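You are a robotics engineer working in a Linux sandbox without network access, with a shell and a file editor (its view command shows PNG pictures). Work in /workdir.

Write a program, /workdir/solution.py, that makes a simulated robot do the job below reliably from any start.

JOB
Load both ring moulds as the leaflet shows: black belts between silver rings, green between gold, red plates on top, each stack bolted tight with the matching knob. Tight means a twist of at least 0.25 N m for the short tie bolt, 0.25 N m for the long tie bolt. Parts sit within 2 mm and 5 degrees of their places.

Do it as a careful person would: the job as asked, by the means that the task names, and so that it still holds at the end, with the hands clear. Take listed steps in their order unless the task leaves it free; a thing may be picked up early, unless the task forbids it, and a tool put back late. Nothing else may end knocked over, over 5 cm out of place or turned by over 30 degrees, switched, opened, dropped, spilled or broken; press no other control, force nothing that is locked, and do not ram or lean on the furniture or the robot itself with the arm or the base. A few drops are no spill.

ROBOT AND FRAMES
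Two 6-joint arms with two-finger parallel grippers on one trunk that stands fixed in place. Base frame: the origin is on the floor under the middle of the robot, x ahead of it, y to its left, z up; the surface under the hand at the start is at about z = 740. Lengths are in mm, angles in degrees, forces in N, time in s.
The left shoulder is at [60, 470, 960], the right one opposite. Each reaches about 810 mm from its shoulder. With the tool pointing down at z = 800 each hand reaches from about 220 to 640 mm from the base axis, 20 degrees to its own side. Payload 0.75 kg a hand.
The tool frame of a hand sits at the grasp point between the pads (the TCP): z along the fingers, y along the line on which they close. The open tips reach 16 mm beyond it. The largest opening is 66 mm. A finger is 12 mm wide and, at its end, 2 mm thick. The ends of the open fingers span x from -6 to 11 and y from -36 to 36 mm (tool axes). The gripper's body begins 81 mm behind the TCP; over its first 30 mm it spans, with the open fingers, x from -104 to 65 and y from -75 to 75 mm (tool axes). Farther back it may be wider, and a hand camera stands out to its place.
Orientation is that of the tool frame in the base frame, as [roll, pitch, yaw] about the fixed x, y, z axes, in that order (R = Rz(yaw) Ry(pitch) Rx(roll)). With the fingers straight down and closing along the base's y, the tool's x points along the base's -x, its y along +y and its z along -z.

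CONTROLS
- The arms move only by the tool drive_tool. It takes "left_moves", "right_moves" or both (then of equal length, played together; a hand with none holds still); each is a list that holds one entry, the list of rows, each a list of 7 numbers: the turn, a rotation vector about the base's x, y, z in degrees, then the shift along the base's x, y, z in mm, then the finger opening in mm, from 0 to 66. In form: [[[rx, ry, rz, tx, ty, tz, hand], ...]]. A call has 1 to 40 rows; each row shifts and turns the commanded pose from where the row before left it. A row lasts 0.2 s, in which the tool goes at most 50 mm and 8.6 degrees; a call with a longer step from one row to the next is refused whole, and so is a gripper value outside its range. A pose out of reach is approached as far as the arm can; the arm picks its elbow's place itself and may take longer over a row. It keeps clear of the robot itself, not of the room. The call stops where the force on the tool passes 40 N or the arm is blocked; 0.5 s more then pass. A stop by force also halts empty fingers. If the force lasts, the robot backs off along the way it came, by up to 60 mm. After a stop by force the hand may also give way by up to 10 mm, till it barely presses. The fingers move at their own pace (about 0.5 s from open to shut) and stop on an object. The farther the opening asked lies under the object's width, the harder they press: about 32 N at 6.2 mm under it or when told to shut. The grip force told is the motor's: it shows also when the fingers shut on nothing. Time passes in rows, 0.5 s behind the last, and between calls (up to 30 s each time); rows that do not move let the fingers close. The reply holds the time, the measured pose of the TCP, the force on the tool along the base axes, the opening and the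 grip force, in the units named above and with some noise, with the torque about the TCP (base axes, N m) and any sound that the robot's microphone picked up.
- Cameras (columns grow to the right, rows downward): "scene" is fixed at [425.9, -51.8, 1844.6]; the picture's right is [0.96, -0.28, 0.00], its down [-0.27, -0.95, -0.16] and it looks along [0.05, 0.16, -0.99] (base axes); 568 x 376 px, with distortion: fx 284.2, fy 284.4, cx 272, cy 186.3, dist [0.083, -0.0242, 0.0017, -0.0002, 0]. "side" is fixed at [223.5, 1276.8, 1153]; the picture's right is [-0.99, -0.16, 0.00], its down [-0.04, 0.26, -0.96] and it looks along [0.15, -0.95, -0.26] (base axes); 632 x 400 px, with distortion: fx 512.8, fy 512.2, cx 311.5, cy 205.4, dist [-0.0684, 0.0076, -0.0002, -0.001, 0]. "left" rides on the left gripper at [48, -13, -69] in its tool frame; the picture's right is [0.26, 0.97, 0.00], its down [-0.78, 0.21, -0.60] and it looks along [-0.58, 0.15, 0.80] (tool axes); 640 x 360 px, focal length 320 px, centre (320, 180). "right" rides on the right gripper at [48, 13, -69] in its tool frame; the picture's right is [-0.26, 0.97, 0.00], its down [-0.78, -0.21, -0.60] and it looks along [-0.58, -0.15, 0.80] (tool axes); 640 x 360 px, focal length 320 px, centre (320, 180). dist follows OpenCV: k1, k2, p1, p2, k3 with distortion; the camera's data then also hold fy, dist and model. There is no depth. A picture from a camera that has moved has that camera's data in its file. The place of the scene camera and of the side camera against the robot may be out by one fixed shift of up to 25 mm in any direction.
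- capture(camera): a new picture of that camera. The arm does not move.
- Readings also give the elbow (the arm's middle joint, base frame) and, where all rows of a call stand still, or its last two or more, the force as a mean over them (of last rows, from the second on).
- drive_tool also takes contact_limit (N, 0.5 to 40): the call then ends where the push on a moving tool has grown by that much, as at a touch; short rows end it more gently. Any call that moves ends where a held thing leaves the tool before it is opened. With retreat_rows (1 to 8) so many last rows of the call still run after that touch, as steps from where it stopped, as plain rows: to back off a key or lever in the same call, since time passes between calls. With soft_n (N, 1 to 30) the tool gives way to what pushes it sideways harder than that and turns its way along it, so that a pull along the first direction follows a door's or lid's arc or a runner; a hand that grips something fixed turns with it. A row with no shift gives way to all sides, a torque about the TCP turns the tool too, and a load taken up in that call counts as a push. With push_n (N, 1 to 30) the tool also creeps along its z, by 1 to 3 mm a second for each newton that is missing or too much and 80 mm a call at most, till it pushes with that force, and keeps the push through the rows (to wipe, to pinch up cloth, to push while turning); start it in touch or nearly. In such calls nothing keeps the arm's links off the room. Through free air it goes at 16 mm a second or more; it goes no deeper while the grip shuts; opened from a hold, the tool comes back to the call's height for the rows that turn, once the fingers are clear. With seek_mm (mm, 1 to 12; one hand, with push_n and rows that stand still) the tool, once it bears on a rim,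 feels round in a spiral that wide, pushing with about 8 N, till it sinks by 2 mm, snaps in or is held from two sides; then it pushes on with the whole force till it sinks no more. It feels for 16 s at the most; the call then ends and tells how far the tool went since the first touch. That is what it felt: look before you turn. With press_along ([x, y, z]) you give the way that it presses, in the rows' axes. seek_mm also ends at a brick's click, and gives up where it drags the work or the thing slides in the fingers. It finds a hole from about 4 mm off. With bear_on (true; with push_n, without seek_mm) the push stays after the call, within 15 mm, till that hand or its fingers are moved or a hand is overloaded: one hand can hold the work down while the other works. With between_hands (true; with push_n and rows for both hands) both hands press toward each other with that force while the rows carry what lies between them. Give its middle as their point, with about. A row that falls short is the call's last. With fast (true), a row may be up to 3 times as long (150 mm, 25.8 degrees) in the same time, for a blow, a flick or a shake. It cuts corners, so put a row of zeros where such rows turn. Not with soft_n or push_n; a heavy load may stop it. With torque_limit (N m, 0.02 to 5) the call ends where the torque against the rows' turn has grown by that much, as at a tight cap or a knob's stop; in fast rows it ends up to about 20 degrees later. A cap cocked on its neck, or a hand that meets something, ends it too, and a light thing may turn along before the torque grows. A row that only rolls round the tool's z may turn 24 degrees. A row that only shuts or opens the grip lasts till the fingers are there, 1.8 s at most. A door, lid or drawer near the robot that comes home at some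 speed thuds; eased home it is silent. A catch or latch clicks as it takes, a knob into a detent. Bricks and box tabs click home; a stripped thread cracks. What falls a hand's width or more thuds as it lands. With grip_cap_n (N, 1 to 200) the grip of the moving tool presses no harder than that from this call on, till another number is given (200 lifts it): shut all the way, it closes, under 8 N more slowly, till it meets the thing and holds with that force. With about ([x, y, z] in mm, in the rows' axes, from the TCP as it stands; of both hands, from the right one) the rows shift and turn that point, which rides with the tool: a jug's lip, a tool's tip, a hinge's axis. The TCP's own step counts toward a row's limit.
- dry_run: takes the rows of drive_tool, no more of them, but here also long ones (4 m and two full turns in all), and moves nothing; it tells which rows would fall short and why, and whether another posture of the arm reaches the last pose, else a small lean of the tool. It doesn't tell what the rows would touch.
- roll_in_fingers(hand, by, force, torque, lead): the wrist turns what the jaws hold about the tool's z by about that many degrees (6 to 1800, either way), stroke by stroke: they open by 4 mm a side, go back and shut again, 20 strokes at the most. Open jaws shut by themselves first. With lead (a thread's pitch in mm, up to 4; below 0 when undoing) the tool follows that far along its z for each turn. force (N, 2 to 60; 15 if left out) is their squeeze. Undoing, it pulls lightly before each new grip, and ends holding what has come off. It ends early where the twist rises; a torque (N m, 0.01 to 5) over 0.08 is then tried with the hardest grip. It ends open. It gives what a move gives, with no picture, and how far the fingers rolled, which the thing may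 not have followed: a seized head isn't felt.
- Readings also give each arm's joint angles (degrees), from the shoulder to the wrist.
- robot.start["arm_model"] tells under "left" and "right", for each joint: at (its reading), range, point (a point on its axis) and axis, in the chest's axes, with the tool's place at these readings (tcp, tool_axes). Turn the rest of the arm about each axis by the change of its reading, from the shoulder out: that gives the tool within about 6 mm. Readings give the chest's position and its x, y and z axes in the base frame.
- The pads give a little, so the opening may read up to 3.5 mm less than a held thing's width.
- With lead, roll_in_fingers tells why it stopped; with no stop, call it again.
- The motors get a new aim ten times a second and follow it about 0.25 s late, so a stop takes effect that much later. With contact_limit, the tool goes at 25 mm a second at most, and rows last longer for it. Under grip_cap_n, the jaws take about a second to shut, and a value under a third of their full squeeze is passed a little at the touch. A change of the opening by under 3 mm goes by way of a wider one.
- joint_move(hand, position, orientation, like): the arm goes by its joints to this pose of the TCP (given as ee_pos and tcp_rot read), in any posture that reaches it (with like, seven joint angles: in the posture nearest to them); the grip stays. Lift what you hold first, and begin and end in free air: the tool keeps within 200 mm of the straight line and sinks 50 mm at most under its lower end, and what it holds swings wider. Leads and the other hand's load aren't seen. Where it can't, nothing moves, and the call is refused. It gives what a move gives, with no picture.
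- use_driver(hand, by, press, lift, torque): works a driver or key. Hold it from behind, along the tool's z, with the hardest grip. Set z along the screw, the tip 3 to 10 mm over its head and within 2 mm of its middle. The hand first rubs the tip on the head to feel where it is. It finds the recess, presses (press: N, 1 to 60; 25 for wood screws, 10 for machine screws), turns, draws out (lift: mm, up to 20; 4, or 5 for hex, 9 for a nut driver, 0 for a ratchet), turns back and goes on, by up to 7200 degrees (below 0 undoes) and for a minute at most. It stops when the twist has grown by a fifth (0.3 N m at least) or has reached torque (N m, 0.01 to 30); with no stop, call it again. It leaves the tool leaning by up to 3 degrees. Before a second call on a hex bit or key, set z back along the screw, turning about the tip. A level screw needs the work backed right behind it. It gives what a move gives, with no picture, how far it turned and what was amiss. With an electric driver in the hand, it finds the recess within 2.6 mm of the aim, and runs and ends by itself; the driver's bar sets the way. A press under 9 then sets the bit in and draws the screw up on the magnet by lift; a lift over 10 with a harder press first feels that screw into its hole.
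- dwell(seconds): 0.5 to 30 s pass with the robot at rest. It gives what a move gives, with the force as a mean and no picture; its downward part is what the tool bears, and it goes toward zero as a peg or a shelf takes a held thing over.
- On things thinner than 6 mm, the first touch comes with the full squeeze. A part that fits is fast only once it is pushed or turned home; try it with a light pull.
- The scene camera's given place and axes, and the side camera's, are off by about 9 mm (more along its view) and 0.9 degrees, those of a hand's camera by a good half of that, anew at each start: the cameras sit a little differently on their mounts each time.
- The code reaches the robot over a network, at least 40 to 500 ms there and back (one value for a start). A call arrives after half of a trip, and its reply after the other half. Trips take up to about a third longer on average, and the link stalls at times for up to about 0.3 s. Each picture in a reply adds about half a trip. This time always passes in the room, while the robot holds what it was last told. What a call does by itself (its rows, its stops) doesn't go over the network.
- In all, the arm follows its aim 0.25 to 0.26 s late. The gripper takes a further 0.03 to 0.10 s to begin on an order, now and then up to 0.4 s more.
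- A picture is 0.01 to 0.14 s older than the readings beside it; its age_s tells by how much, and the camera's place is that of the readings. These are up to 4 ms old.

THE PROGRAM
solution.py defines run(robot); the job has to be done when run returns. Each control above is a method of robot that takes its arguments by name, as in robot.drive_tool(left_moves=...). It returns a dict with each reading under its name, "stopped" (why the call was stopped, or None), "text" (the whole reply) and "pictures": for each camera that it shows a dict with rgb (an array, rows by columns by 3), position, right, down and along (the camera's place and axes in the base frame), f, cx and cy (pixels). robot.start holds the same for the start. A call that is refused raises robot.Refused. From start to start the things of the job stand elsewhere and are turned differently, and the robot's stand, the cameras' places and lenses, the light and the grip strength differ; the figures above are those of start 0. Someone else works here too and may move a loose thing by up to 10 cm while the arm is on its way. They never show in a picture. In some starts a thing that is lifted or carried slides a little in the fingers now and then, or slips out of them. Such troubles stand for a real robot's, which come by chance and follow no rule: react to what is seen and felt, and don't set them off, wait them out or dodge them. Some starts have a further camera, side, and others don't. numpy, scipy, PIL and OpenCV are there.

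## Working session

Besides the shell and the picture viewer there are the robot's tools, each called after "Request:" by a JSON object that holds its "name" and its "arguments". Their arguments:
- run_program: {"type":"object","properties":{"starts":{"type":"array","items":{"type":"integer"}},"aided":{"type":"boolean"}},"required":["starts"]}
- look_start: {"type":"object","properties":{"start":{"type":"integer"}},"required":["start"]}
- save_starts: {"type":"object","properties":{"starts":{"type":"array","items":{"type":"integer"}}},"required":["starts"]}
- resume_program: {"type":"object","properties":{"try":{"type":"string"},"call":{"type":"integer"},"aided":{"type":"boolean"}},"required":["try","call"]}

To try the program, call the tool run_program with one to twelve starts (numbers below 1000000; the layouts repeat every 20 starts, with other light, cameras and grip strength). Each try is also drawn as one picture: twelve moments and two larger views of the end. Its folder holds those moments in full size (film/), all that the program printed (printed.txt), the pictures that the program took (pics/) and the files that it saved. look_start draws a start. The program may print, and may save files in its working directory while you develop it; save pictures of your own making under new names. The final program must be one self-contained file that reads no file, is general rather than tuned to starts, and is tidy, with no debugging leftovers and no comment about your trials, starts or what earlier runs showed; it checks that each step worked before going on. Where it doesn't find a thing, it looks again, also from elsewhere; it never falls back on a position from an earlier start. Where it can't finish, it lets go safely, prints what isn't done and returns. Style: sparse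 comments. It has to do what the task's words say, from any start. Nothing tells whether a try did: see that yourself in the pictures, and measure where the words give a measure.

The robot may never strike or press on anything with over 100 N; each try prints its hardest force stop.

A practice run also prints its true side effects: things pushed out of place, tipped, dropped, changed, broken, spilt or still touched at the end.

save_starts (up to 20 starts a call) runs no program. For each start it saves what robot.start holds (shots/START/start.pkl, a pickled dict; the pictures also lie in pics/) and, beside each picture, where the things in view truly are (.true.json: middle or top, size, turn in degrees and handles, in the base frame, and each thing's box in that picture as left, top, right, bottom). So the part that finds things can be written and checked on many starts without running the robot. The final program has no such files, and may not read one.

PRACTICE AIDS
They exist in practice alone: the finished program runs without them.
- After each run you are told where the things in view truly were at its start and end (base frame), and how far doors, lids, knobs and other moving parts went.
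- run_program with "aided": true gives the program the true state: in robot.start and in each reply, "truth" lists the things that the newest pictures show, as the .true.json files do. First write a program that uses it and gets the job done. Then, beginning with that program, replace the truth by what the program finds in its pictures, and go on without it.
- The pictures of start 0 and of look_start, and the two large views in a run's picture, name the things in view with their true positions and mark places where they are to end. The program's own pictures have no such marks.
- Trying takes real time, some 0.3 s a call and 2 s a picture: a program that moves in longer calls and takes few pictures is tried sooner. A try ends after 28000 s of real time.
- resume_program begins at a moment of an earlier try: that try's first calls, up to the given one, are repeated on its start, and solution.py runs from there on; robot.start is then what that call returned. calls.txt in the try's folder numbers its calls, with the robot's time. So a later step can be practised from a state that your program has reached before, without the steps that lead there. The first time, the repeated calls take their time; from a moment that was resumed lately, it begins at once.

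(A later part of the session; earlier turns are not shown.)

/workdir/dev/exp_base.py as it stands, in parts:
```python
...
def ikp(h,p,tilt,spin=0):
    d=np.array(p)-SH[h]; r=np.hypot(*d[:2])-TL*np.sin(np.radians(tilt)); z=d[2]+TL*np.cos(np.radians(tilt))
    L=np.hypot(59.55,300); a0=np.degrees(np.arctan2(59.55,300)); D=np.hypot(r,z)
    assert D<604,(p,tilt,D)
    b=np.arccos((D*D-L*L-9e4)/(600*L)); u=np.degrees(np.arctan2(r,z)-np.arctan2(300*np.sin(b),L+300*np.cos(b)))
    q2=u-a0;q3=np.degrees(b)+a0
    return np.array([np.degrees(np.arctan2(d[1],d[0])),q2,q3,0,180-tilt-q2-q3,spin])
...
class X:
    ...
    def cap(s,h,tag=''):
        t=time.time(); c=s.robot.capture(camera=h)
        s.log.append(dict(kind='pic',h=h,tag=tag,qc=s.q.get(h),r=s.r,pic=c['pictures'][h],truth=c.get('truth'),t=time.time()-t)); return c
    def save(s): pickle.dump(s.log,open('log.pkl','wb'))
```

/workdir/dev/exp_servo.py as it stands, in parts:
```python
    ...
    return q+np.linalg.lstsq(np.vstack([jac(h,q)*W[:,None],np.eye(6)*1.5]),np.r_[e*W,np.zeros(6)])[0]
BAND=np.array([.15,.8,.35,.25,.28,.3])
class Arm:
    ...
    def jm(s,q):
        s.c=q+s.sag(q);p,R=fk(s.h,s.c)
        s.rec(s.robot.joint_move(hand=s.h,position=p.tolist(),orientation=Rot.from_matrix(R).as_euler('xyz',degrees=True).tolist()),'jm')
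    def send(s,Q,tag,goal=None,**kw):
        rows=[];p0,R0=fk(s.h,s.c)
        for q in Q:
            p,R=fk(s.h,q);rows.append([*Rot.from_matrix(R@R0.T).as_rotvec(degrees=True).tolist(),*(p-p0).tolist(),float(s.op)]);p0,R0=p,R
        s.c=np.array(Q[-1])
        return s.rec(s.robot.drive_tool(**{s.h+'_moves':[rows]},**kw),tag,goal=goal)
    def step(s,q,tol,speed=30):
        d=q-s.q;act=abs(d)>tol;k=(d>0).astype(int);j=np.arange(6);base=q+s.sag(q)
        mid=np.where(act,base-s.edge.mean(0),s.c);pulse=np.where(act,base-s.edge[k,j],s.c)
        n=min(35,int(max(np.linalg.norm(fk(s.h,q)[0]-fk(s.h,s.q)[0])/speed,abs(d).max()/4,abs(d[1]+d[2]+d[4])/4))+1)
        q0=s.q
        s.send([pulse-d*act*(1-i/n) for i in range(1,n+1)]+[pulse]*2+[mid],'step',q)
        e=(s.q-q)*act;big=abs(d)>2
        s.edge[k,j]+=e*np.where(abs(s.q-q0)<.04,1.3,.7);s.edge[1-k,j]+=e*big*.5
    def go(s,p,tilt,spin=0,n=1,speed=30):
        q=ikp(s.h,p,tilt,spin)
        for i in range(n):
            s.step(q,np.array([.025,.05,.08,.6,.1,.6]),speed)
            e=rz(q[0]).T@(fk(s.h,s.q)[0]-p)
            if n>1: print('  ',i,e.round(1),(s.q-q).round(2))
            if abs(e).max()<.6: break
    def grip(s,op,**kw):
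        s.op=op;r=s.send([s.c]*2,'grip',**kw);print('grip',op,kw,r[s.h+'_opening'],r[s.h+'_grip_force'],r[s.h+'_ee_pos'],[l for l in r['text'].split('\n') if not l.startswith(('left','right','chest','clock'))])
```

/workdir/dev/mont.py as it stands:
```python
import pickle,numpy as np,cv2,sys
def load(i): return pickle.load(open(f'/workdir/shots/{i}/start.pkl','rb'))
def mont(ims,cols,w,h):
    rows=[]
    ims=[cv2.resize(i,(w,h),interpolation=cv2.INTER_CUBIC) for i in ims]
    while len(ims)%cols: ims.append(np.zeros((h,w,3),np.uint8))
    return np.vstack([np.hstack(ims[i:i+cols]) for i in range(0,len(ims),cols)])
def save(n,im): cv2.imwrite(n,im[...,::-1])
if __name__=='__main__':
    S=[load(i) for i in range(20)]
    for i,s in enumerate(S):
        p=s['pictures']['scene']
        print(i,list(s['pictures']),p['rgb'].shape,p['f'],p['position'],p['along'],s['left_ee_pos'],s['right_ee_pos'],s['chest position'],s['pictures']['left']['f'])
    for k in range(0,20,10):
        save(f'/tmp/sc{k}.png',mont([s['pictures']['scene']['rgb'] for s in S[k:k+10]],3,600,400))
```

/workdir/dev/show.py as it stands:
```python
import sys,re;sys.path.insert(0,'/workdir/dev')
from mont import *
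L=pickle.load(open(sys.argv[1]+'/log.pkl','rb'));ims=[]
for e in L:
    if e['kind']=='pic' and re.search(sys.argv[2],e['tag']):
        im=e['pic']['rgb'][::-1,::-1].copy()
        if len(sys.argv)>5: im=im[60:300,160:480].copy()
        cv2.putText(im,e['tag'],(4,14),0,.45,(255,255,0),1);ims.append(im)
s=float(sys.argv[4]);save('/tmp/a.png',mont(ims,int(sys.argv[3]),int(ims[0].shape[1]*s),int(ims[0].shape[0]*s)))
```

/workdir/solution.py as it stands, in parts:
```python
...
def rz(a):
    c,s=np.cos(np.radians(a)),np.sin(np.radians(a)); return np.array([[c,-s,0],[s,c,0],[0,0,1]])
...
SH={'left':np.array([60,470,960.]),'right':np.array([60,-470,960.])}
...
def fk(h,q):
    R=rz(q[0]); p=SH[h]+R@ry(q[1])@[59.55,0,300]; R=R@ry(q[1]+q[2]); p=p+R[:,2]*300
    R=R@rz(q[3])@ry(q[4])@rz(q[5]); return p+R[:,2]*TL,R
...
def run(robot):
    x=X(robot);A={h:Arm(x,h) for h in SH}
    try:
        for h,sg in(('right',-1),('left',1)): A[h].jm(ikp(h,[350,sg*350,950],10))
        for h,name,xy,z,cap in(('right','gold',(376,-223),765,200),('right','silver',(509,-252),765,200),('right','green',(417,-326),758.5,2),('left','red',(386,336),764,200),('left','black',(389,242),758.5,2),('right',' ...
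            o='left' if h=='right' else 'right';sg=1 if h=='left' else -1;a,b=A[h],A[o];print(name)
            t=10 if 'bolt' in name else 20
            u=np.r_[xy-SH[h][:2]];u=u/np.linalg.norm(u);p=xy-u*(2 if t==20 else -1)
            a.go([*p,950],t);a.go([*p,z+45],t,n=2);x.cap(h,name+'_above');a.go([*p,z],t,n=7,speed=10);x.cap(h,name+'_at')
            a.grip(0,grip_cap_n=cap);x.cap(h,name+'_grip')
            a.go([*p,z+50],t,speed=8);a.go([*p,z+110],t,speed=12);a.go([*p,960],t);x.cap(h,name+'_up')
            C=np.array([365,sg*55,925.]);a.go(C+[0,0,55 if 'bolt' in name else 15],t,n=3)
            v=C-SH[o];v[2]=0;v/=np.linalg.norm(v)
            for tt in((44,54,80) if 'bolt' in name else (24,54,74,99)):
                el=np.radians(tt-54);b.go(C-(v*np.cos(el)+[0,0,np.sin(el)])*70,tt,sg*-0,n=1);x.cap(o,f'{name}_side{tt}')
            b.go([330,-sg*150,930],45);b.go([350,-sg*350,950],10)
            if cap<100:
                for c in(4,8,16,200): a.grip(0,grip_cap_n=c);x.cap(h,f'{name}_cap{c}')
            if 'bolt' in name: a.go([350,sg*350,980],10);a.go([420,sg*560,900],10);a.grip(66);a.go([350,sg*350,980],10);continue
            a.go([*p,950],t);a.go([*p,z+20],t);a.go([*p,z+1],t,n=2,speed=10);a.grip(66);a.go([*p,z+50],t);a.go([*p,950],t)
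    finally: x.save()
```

View /tmp/a.png

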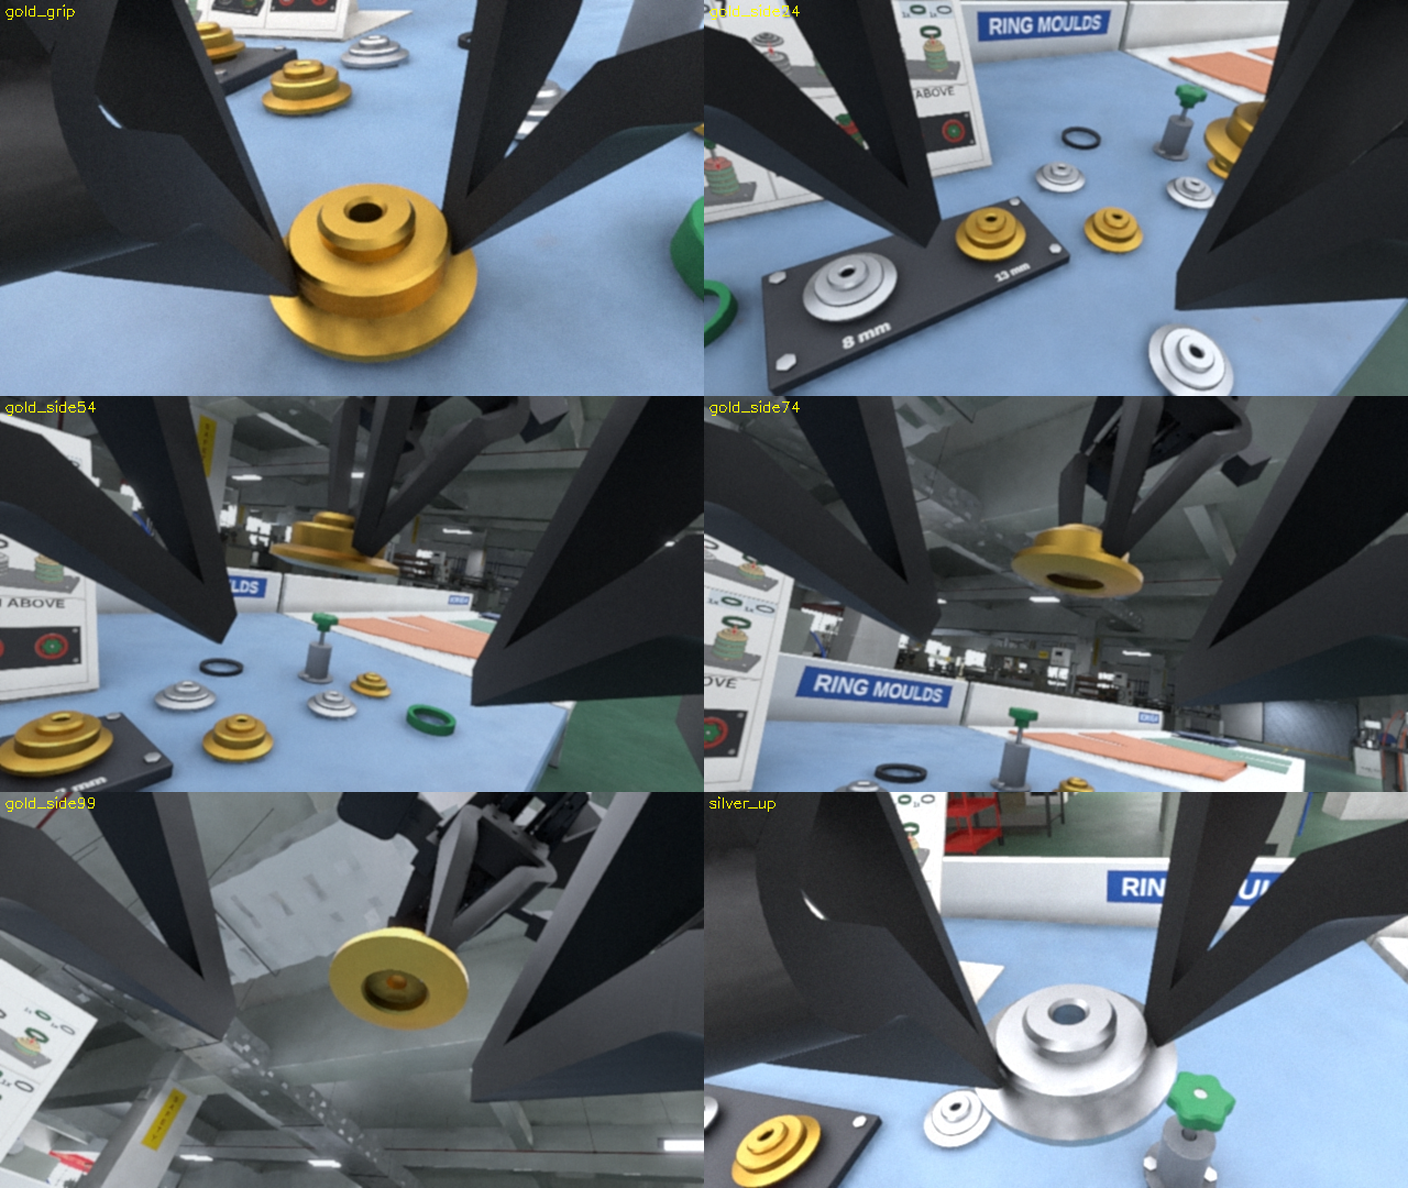

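```bash
cd /workdir; python3 - <<'E'
for f in('dev/exp_servo.py','solution.py'):
    s=open(f).read()
    s=s.replace("""        rows=[];p0,R0=fk(s.h,s.c)
        for q in Q:
""","""        rows=[];p0,R0=fk(s.h,s.c);Z=[];c=s.c
        for q in Q:
            n=int(max(np.linalg.norm(fk(s.h,q)[0]-fk(s.h,c)[0])/45,np.degrees(Rot.from_matrix(fk(s.h,q)[1]@fk(s.h,c)[1].T).magnitude())/7.5))+1
            Z+=[c+(q-c)*i/n for i in range(1,n+1)];c=q
        for q in Z:
""")
    s=s.replace("*70,tt,sg*-0,n=1)","*58,tt,0,n=2)").replace("(('right','gold',(376,-223),765,200),","(").replace("55 if 'bolt' in name else 15","40 if 'bolt' in name else 12").replace("(24,54,74,99)","(30,54,80)").replace("v=C-SH[o];v[2]=0;v/=np.linalg.norm(v)","v=C-SH[o];v[2]=0;v=rz(-sg*9)@v/np.linalg.norm(v)")
    open(f,'w').write(s)
E
```

```text
(no output)
```

Request:
{"name": "run_program", "arguments": {"starts": [0], "aided": true}}

```text
start 0: the program crashed; ended at 54 s after 33 calls; force stops 0; side effects: none; picture: runs/008_start0/film.png
truly, at the start (base frame, mm): narrow raw belt middle [371.0, 432.0, 744.0], turned -168.0 degrees; narrow mould ring middle [372.0, -79.0, 749.0], turned -73.0 degrees; narrow raw belt middle [673.0, -210.0, 744.0], turned -69.0 degrees; narrow mould ring middle [509.0, -252.0, 749.0], turned -96.0 degrees; narrow raw belt middle [389.0, 242.0, 744.0], turned -64.0 degrees; narrow mould ring middle [604.0, -126.0, 749.0], turned -89.0 degrees; narrow raw belt middle [396.0, 141.0, 744.0], turned -94.0 degrees; closing plate middle [493.0, 315.0, 749.0], turned -106.0 degrees; wide raw belt middle [576.0, 205.0, 746.0], turned -96.0 degrees; wide mould ring middle [520.0, -349.0, 752.0], turned -69.0 degrees; wide raw belt middle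 [503.0, 433.0, 746.0], turned -84.0 degrees; wide mould ring middle [376.0, -223.0, 752.0], turned -91.0 degrees; wide raw belt middle [417.0, -326.0, 746.0], turned -72.0 degrees; wide mould ring middle [503.0, -121.0, 752.0], turned -118.0 degrees; wide raw belt middle [584.0, 294.0, 746.0], turned -92.0 degrees; closing plate middle [386.0, 336.0, 749.0], turned -64.0 degrees
truly, at the end (base frame, mm): narrow raw belt middle [371.0, 432.0, 744.0], turned -168.0 degrees; narrow mould ring middle [372.0, -79.0, 749.0], turned -73.0 degrees; narrow raw belt middle [673.0, -210.0, 744.0], turned -69.0 degrees; narrow mould ring middle [468.0, -276.0, 749.0], turned -14.0 degrees; narrow raw belt middle [389.0, 242.0, 744.0], turned -64.0 degrees; narrow mould ring middle [604.0, -126.0, 749.0], turned -89.0 degrees; narrow raw belt middle [396.0, 141.0, 744.0], turned -94.0 degrees; closing plate middle [493.0, 315.0, 749.0], turned -106.0 degrees; wide raw belt middle [576.0, 205.0, 746.0], turned -96.0 degrees; wide mould ring middle [520.0, -349.0, 752.0], turned -69.0 degrees; wide raw belt middle [503.0, 433.0, 746.0], turned -84.0 degrees; wide mould ring middle [376.0, -223.0, 752.0], turned -91.0 degrees; wide raw belt middle [417.0, -326.0, 746.0], turned -72.0 degrees; wide mould ring middle [503.0, -121.0, 752.0], turned -118.0 degrees; wide raw belt middle [584.0, 294.0, 746.0], turned -92.0 degrees; closing plate middle [386.0, 336.0, 749.0], turned -64.0 degrees
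[-4.3  1.4 -6. ] [0.16 0.42 0.44 0.01 0.08 0.02]
   1 [-1.1  1.4 -3. ] [ 0.15  0.37 -0.09  0.05  0.23  0.14]
   0 [-1.2 -1.8 -2.8] [-0.29  0.35 -0.11  0.49  0.23 -0.71]
   1 [-0.6 -1.2 -2.4] [-0.17  0.31 -0.04  0.22 -0.05 -0.19]
   2 [ 0.6 -0.7 -0. ] [-0.06  0.04 -0.04 -0.09 -0.13  0.01]
   3 [-1.6  0.2 -0.6] [ 0.04  0.01 -0.01 -0.08  0.48  0.01]
   4 [0.7 0.8 0.1] [ 0.06  0.03 -0.01  0.23 -0.23 -0.27]
   5 [0.9 0.6 0.2] [ 0.02  0.02  0.01  0.32 -0.32 -0.38]
   6 [-0.5 -0.3 -0.2] [ 0.03 -0.01  0.04 -0.36  0.05  0.13]
grip 0 {'grip_cap_n': 200} 42.9 32.1 [508.0, -251.9, 767.3] []
step stopped in row 7 (right hand): the held thing left the tool; the commanded pose is now the measured one
   0 [1.4 2.  7.6] [ 0.22 -0.83  0.06  0.01 -0.42 -0.29]
   1 [0.3 0.5 2.3] [ 0.02 -0.27  0.05  0.09 -0.14 -0.51]
   2 [-1.  -0.   0.5] [-0.04 -0.2   0.21  0.12  0.02 -0.36]
   0 [-16.4  65.2 -30.7] [ 6.85  1.79  1.86  0.2   0.82 -6.51]
   1 [-12.7  58.5 -30. ] [ 6.25  1.94  1.7  -0.39  0.13 -9.62]
   0 [ -6.  -45.7 -12.6] [ -4.45   0.86  -0.79 -27.52   3.81  29.09]
   1 [ -2.1 -18.8   6.2] [-7.8000e-01 -9.3000e-01 -1.0000e-02 -1.0133e+02  5.0300e+00  8.5770e+01]
   0 [ -90.6 -143.4  -41.2] [   0.85   -1.06   -0.47 -104.62   99.43  102.81]
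   1 [ -75.3 -114.7  -66. ] [ 6.9000e-01 -7.5000e-01 -1.1000e-01 -1.1003e+02  8.8340e+01  1.0836e+02]
Traceback (most recent call last):
  File "solution.py", line 114, in run
    b.go([330,-sg*150,930],45);b.go([350,-sg*350,950],10)
    ~~~~^^^^^^^^^^^^^^^^^^^^^^
  File "solution.py", line 93, in go
    s.step(q,np.array([.025,.05,.08,.6,.1,.6]),speed)
    ~~~~~~^^^^^^^^^^^^^^^^^^^^^^^^^^^^^^^^^^^^^^^^^^^
  File "solution.py", line 87, in step
    s.send([pulse-d*act*(1-i/n) for i in range(1,n+1)]+[pulse]*2+[mid],'step',q)
    ~~~~~~^^^^^^^^^^^^^^^^^^^^^^^^^^^^^^^^^^^^^^^^^^^^^^^^^^^^^^^^^^^^^^^^^^^^^^
  File "solution.py", line 81, in send
    return s.rec(s.robot.drive_tool(**{s.h+'_moves':[rows]},**kw),tag,goal=goal)
                 ~~~~~~~~~~~~~~~~~~^^^^^^^^^^^^^^^^^^^^^^^^^^^^^^
Refused: the rows must be a list of 1 to 40 entries
```

```bash
cd /workdir; grep -v '^   ' runs/008_start0/printed.txt | cut -c1-250; python3 dev/show.py runs/008_start0 'side' 5 1.15 crop
```

```text
silver
grip 0 {'grip_cap_n': 200} 42.9 32.1 [508.0, -251.9, 767.3] []
step stopped in row 7 (right hand): the held thing left the tool; the commanded pose is now the measured one
Traceback (most recent call last):
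  File "solution.py", line 114, in run
  File "solution.py", line 93, in go
  File "solution.py", line 87, in step
  File "solution.py", line 81, in send
Refused: the rows must be a list of 1 to 40 entries
```

View /tmp/a.png

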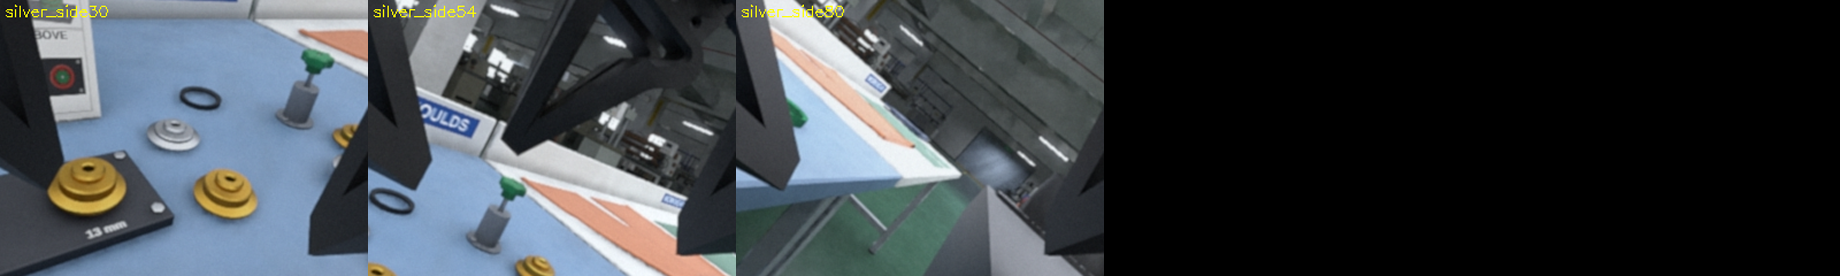

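```bash
cd /workdir; python3 -c "
import pickle
L=pickle.load(open('runs/008_start0/log.pkl','rb'))
for e in L[12:27]:
    if e['kind']=='move': r=e['r'];h=e['h'];print(h,e['tag'],r['clock'],r[h+'_ee_pos'],r[h+'_opening'],r[h+'_grip_force'],[l for l in r['text'].split('\n') if not l.startswith(('left','right','chest','clock'))],[k for k in r if not k.startswith(('left','right','chest','clock'))])
"; python3 dev/show.py runs/008_start0 'silver_(at|grip)' 2 1.4; ls runs/008_start0/film
```

```text
right step 22.0 [506.9, -253.3, 764.8] 66.0 0.1 [] ['stopped', 'text', 'truth', 'pictures']
right grip 23.5 [508.0, -251.9, 767.3] 42.9 32.1 [] ['stopped', 'text', 'truth', 'pictures']
right step 26.1 [504.3, -255.1, 810.0] 42.9 31.7 [] ['stopped', 'text', 'truth', 'pictures']
right step 28.6 [507.0, -252.6, 874.2] 42.9 31.5 [] ['stopped', 'text', 'truth', 'pictures']
right step 30.4 [508.4, -253.5, 964.5] 0.0 25.3 ['heard: thud', 'stopped in row 7 (right hand): the held thing left the tool; the commanded pose is now the measured one'] ['stopped', 'text', 'heard', 'stopped in row 7 (right hand)', 'truth', 'pictures']
right step 33.7 [364.2, -52.7, 944.6] 0.0 24.9 [] ['stopped', 'text', 'truth', 'pictures']
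right step 35.1 [364.8, -54.5, 939.3] 0.0 25.0 [] ['stopped', 'text', 'truth', 'pictures']
right step 36.5 [364.4, -55.9, 937.5] 0.0 24.7 [] ['stopped', 'text', 'truth', 'pictures']
left step 39.8 [380.4, 32.3, 917.9] 66.0 0.0 [] ['stopped', 'text', 'truth', 'pictures']
left step 40.8 [376.3, 25.8, 918.6] 66.0 0.1 [] ['stopped', 'text', 'truth', 'pictures']
left step 44.0 [285.6, -27.1, 912.4] 66.0 0.0 [] ['stopped', 'text', 'truth', 'pictures']
00_0s.png
01_7s.png
02_13s.png
03_13s.png
04_19s.png
05_26s.png
06_34s.png
07_40s.png
08_47s.png
09_47s.png
10_53s.png
11_54s.png
```

View /tmp/a.png

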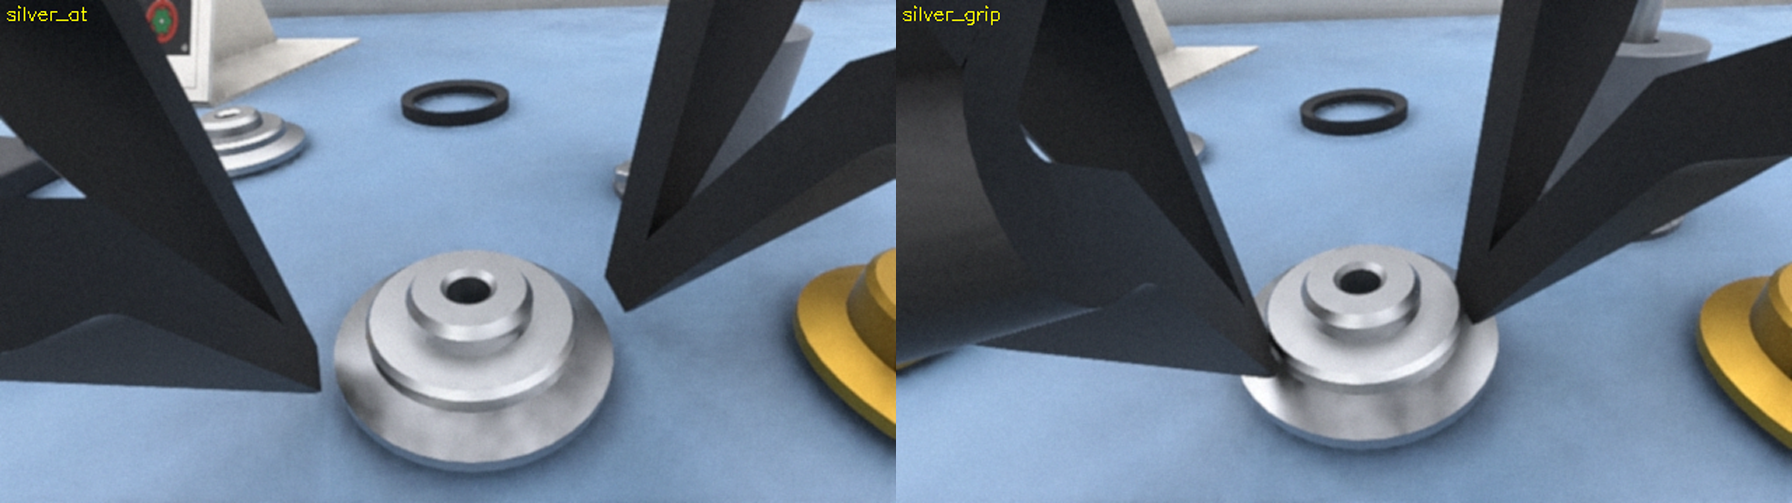

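```bash
cd /workdir; python3 - <<'E'
f='dev/exp_servo.py';s=open(f).read()
s=s.replace("        e=(s.q-q)*act;big=abs(d)>2\n","        e=(s.q-q)*act*[1,1,1,0,1,0];big=abs(d)>2\n        if abs(e).max()>2.5: print('far off',e.round(1));return s.jm(s.q*[1,1,1,0,1,0])\n")
s=s.replace("BAND=np.array([.15,.8,.35,.25,.28,.3])","BAND=np.array([.15,.8,.35,0,.22,0])").replace("d=q-s.q;act=","d=q-s.q;d[[3,5]]=(q-s.c)[[3,5]];act=").replace(".08,.6,.1,.6]",".08,.01,.1,.01]")
open(f,'w').write(s)
E
cat dev/exp_base.py dev/exp_servo.py - > solution.py <<'E'
def run(robot):
    x=X(robot);A={h:Arm(x,h) for h in SH}
    try:
        for h,sg in(('right',-1),('left',1)): A[h].jm(ikp(h,[350,sg*350,950],10))
        for h,name,xy,z,cap in(('right','silver',(509,-252),771,200),('right','green',(417,-326),758.5,2),('left','red',(386,336),764,200),('left','black',(389,242),758.5,2),('right','gbolt',(589.5,-311.3),838,200),('left','bbolt',(591,419),815,200)):
            o='left' if h=='right' else 'right';sg=1 if h=='left' else -1;a,b=A[h],A[o];print(name)
            t=10 if 'bolt' in name else 20
            u=np.r_[xy-SH[h][:2]];u=u/np.linalg.norm(u);p=xy-u*(0 if t==20 else -1)
            a.go([*p,950],t);a.go([*p,z+45],t,n=2);x.cap(h,name+'_above');a.go([*p,z],t,n=5,speed=10);x.cap(h,name+'_at')
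            a.grip(0,grip_cap_n=cap);x.cap(h,name+'_grip')
            a.go([*p,z+50],t,speed=8);a.go([*p,z+110],t,speed=12);a.go([*p,960],t);x.cap(h,name+'_up')
            C=np.array([365,sg*55,925.]);a.go(C+[0,0,45 if 'bolt' in name else 15],t,n=2)
            v=C-SH[o];v[2]=0;v/=np.linalg.norm(v)
            b.go([300,-sg*100,930],50)
            for tt in(50,58,85):
                el=np.radians(tt-54);b.go(C-(v*np.cos(el)+[0,0,np.sin(el)])*68,tt,0,n=1);x.cap(o,f'{name}_side{tt}')
            b.go([330,-sg*150,930],45);b.go([350,-sg*350,950],10)
            if 'bolt' in name: a.go([350,sg*350,980],10);a.go([420,sg*560,880],10);a.grip(66);a.go([350,sg*350,980],10);continue
            a.go([*p,950],t);a.go([*p,z+20],t)
            if cap<100:
                for c in(4,8,16,200): a.grip(0,grip_cap_n=c);x.cap(h,f'{name}_cap{c}')
            a.go([*p,z+1],t,n=2,speed=10);a.grip(66);a.go([*p,z+50],t);a.go([*p,950],t)
    finally: x.save()
E
```

```text
(no output)
```

Request:
{"name": "run_program", "arguments": {"starts": [0], "aided": true}}

```text
start 0: the program ran to its end; ended at 410 s after 217 calls; force stops 6, the hardest at 52 N; side effects: none; picture: runs/009_start0/film.png
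truly, at the start (base frame, mm): narrow raw belt middle [371.0, 432.0, 744.0], turned -168.0 degrees; narrow mould ring middle [372.0, -79.0, 749.0], turned -73.0 degrees; narrow raw belt middle [673.0, -210.0, 744.0], turned -69.0 degrees; narrow mould ring middle [509.0, -252.0, 749.0], turned -96.0 degrees; narrow raw belt middle [389.0, 242.0, 744.0], turned -64.0 degrees; narrow mould ring middle [604.0, -126.0, 749.0], turned -89.0 degrees; narrow raw belt middle [396.0, 141.0, 744.0], turned -94.0 degrees; closing plate middle [493.0, 315.0, 749.0], turned -106.0 degrees; wide raw belt middle [576.0, 205.0, 746.0], turned -96.0 degrees; wide mould ring middle [520.0, -349.0, 752.0], turned -69.0 degrees; wide raw belt middle [503.0, 433.0, 746.0], turned -84.0 degrees; wide mould ring middle [376.0, -223.0, 752.0], turned -91.0 degrees; wide raw belt middle [417.0, -326.0, 746.0], turned -72.0 degrees; wide mould ring middle [503.0, -121.0, 752.0], turned -118.0 degrees; wide raw belt middle [584.0, 294.0, 746.0], turned -92.0 degrees; closing plate middle [386.0, 336.0, 749.0], turned -64.0 degrees
truly, at the end (base frame, mm): narrow raw belt middle [371.0, 432.0, 744.0], turned -168.0 degrees; narrow mould ring middle [372.0, -79.0, 749.0], turned -73.0 degrees; narrow raw belt middle [673.0, -210.0, 744.0], turned -69.0 degrees; narrow mould ring middle [511.0, -252.0, 749.0], turned -96.0 degrees; narrow raw belt middle [357.0, 197.0, 744.0], turned -74.0 degrees; narrow mould ring middle [604.0, -126.0, 749.0], turned -89.0 degrees; narrow raw belt middle [396.0, 141.0, 744.0], turned -94.0 degrees; closing plate middle [493.0, 315.0, 749.0], turned -106.0 degrees; wide raw belt middle [576.0, 205.0, 746.0], turned -96.0 degrees; wide mould ring middle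 [520.0, -349.0, 752.0], turned -69.0 degrees; wide raw belt middle [503.0, 433.0, 746.0], turned -84.0 degrees; wide mould ring middle [376.0, -223.0, 752.0], turned -91.0 degrees; wide raw belt middle [592.0, -317.0, 750.0], turned -78.0 degrees; wide mould ring middle [503.0, -121.0, 752.0], turned -118.0 degrees; wide raw belt middle [584.0, 294.0, 746.0], turned -92.0 degrees; closing plate middle [394.0, 342.0, 749.0], turned -66.0 degrees
16  0.02 -0.42 -0.42]
   1 [-0.6  0.3  7.1] [ 0.1  -0.91  0.17 -0.21  0.01 -0.22]
grip 0 {'grip_cap_n': 4} 0.0 25.0 [388.2, 245.8, 770.5] ['stops so far: 4, the hardest at 52 N']
grip 0 {'grip_cap_n': 8} 0.0 25.1 [388.4, 245.3, 771.1] ['stops so far: 4, the hardest at 52 N']
grip 0 {'grip_cap_n': 16} 0.0 24.8 [388.7, 245.1, 771.4] ['stops so far: 4, the hardest at 52 N']
grip 0 {'grip_cap_n': 200} 0.0 24.7 [388.6, 244.7, 771.6] ['stops so far: 4, the hardest at 52 N']
step stopped in row 3 (left hand): the force on the tool passed its limit at 42 N (the readings are from after the stop); the commanded pose is now the measured one
   0 [-1.9  1.5  3.2] [ 0.17 -0.67 -0.05  0.48  1.4  -0.71]
step stopped in row 3 (left hand): the force on the tool passed its limit at 47 N (the readings are from after the stop); the commanded pose is now the measured one
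   1 [-1.   0.9  2.8] [ 0.17 -0.62  0.37 -0.53  0.08  0.87]
grip 66 {} 66.0 0.0 [390.5, 244.9, 763.0] ['stops so far: 6, the hardest at 52 N']
gbolt
far off [ 0.6  2.6 -3.2 -0.   2.3  0. ]
   0 [-2.2  8.1 -6.6] [ 0.88 -0.04  1.39 -0.11 -1.34  0.  ]
   1 [-3.7  3.9 -3.7] [ 0.41 -0.13  0.89 -0.   -0.15 -0.  ]
   0 [-0.9  1.7  0.3] [ 0.19 -0.33  0.57 -0.03 -0.44 -0.06]
   1 [-0.9  1.   0.1] [ 0.07 -0.03  0.01  0.1   0.27 -0.1 ]
   2 [0.7 1.8 0.6] [ 0.21 -0.04 -0.03 -0.09 -0.13 -0.08]
   3 [-0.4  2.   0.5] [ 0.12 -0.05 -0.02  0.29  0.18 -0.28]
   4 [-0.5  1.1 -1.4] [ 0.1   0.14 -0.01  0.04  0.08  0.13]
grip 0 {'grip_cap_n': 200} 35.4 31.7 [589.7, -309.5, 836.8] ['stops so far: 6, the hardest at 52 N']
   0 [-2.2  3.   5.3] [ 0.33 -1.02  0.69  0.   -0.25  0.01]
   1 [ 0.3 -0.4 -1.4] [-0.06  0.12  0.08  0.03 -0.17 -0.19]
grip 66 {} 66.0 0.0 [418.2, -560.2, 878.9] ['stops so far: 6, the hardest at 52 N']
bbolt
   0 [-0.5 -1.6 -7.4] [-0.23  0.78  0.06  0.17 -0.37 -0.45]
   1 [ 1.1 -0.2 12.9] [-0.03 -1.45  0.09  0.03  0.21 -0.41]
   0 [-0.8  0.9 -2.9] [ 0.08  0.15  0.33  0.08 -0.47 -0.43]
   1 [-0.1 -1.9  6.6] [-0.26 -0.82  0.17  0.19  0.34 -0.43]
   2 [-0.7  1.2 -1.8] [ 0.11  0.13  0.12  0.07 -0.1  -0.6 ]
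   3 [ 2.3 -3.1  1. ] [-0.39  0.12 -0.39  0.22 -0.09 -0.6 ]
   4 [-0.7  0.3 -0.6] [-0.02 -0.06  0.24  0.18 -0.16 -0.8 ]
grip 0 {'grip_cap_n': 200} 34.2 31.9 [590.0, 412.4, 814.5] ['stops so far: 6, the hardest at 52 N']
   0 [1.6 3.8 3.5] [ 0.42 -0.02 -0.6   0.    0.25 -0.03]
   1 [ 0.4  1.2 -0.1] [ 0.1   0.03 -0.02  0.1  -0.08 -0.01]
grip 66 {} 66.0 0.0 [415.5, 556.3, 878.8] ['stops so far: 6, the hardest at 52 N']
```

```bash
cd /workdir; grep -v '^   ' runs/009_start0/printed.txt | cut -c1-200; python3 dev/show.py runs/009_start0 'side' 6 1 crop
```

```text
silver
grip 0 {'grip_cap_n': 200} 25.2 32.2 [509.3, -250.9, 773.2] []
grip 66 {} 65.4 0.1 [509.9, -251.8, 773.1] []
green
grip 0 {'grip_cap_n': 2} 42.9 2.0 [418.9, -324.6, 760.1] []
grip 0 {'grip_cap_n': 4} 34.2 5.0 [414.4, -327.1, 777.1] []
grip 0 {'grip_cap_n': 8} 34.2 4.9 [414.7, -327.0, 777.3] []
grip stopped in row 2 (right hand): the held thing left the tool; the commanded pose is now the measured one
grip 0 {'grip_cap_n': 16} 11.7 0.0 [415.0, -326.2, 777.4] ['stopped in row 2 (right hand): the held thing left the tool; the commanded pose is now the measured one']
grip 0 {'grip_cap_n': 200} 0.0 23.9 [414.9, -326.9, 777.3] []
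grip 66 {} 33.3 0.0 [418.3, -325.6, 761.6] []
red
grip 0 {'grip_cap_n': 200} 57.9 31.9 [384.4, 340.9, 762.2] []
grip 66 {} 66.0 0.2 [388.3, 337.6, 765.4] []
black
step stopped in row 3 (left hand): the force on the tool passed its limit at 43 N (the readings are from after the stop); the commanded pose is now the measured one
step stopped in row 3 (left hand): the force on the tool passed its limit at 52 N (the readings are from after the stop); the commanded pose is now the measured one
step stopped in row 3 (left hand): the force on the tool passed its limit at 50 N (the readings are from after the stop); the commanded pose is now the measured one
step stopped in row 3 (left hand): the force on the tool passed its limit at 47 N (the readings are from after the stop); the commanded pose is now the measured one
grip 0 {'grip_cap_n': 2} 0.0 25.3 [396.6, 238.5, 770.9] ['stops so far: 4, the hardest at 52 N']
grip 0 {'grip_cap_n': 4} 0.0 25.0 [388.2, 245.8, 770.5] ['stops so far: 4, the hardest at 52 N']
grip 0 {'grip_cap_n': 8} 0.0 25.1 [388.4, 245.3, 771.1] ['stops so far: 4, the hardest at 52 N']
grip 0 {'grip_cap_n': 16} 0.0 24.8 [388.7, 245.1, 771.4] ['stops so far: 4, the hardest at 52 N']
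grip 0 {'grip_cap_n': 200} 0.0 24.7 [388.6, 244.7, 771.6] ['stops so far: 4, the hardest at 52 N']
step stopped in row 3 (left hand): the force on the tool passed its limit at 42 N (the readings are from after the stop); the commanded pose is now the measured one
step stopped in row 3 (left hand): the force on the tool passed its limit at 47 N (the readings are from after the stop); the commanded pose is now the measured one
grip 66 {} 66.0 0.0 [390.5, 244.9, 763.0] ['stops so far: 6, the hardest at 52 N']
gbolt
far off [ 0.6  2.6 -3.2 -0.   2.3  0. ]
grip 0 {'grip_cap_n': 200} 35.4 31.7 [589.7, -309.5, 836.8] ['stops so far: 6, the hardest at 52 N']
grip 66 {} 66.0 0.0 [418.2, -560.2, 878.9] ['stops so far: 6, the hardest at 52 N']
bbolt
grip 0 {'grip_cap_n': 200} 34.2 31.9 [590.0, 412.4, 814.5] ['stops so far: 6, the hardest at 52 N']
grip 66 {} 66.0 0.0 [415.5, 556.3, 878.8] ['stops so far: 6, the hardest at 52 N']
```

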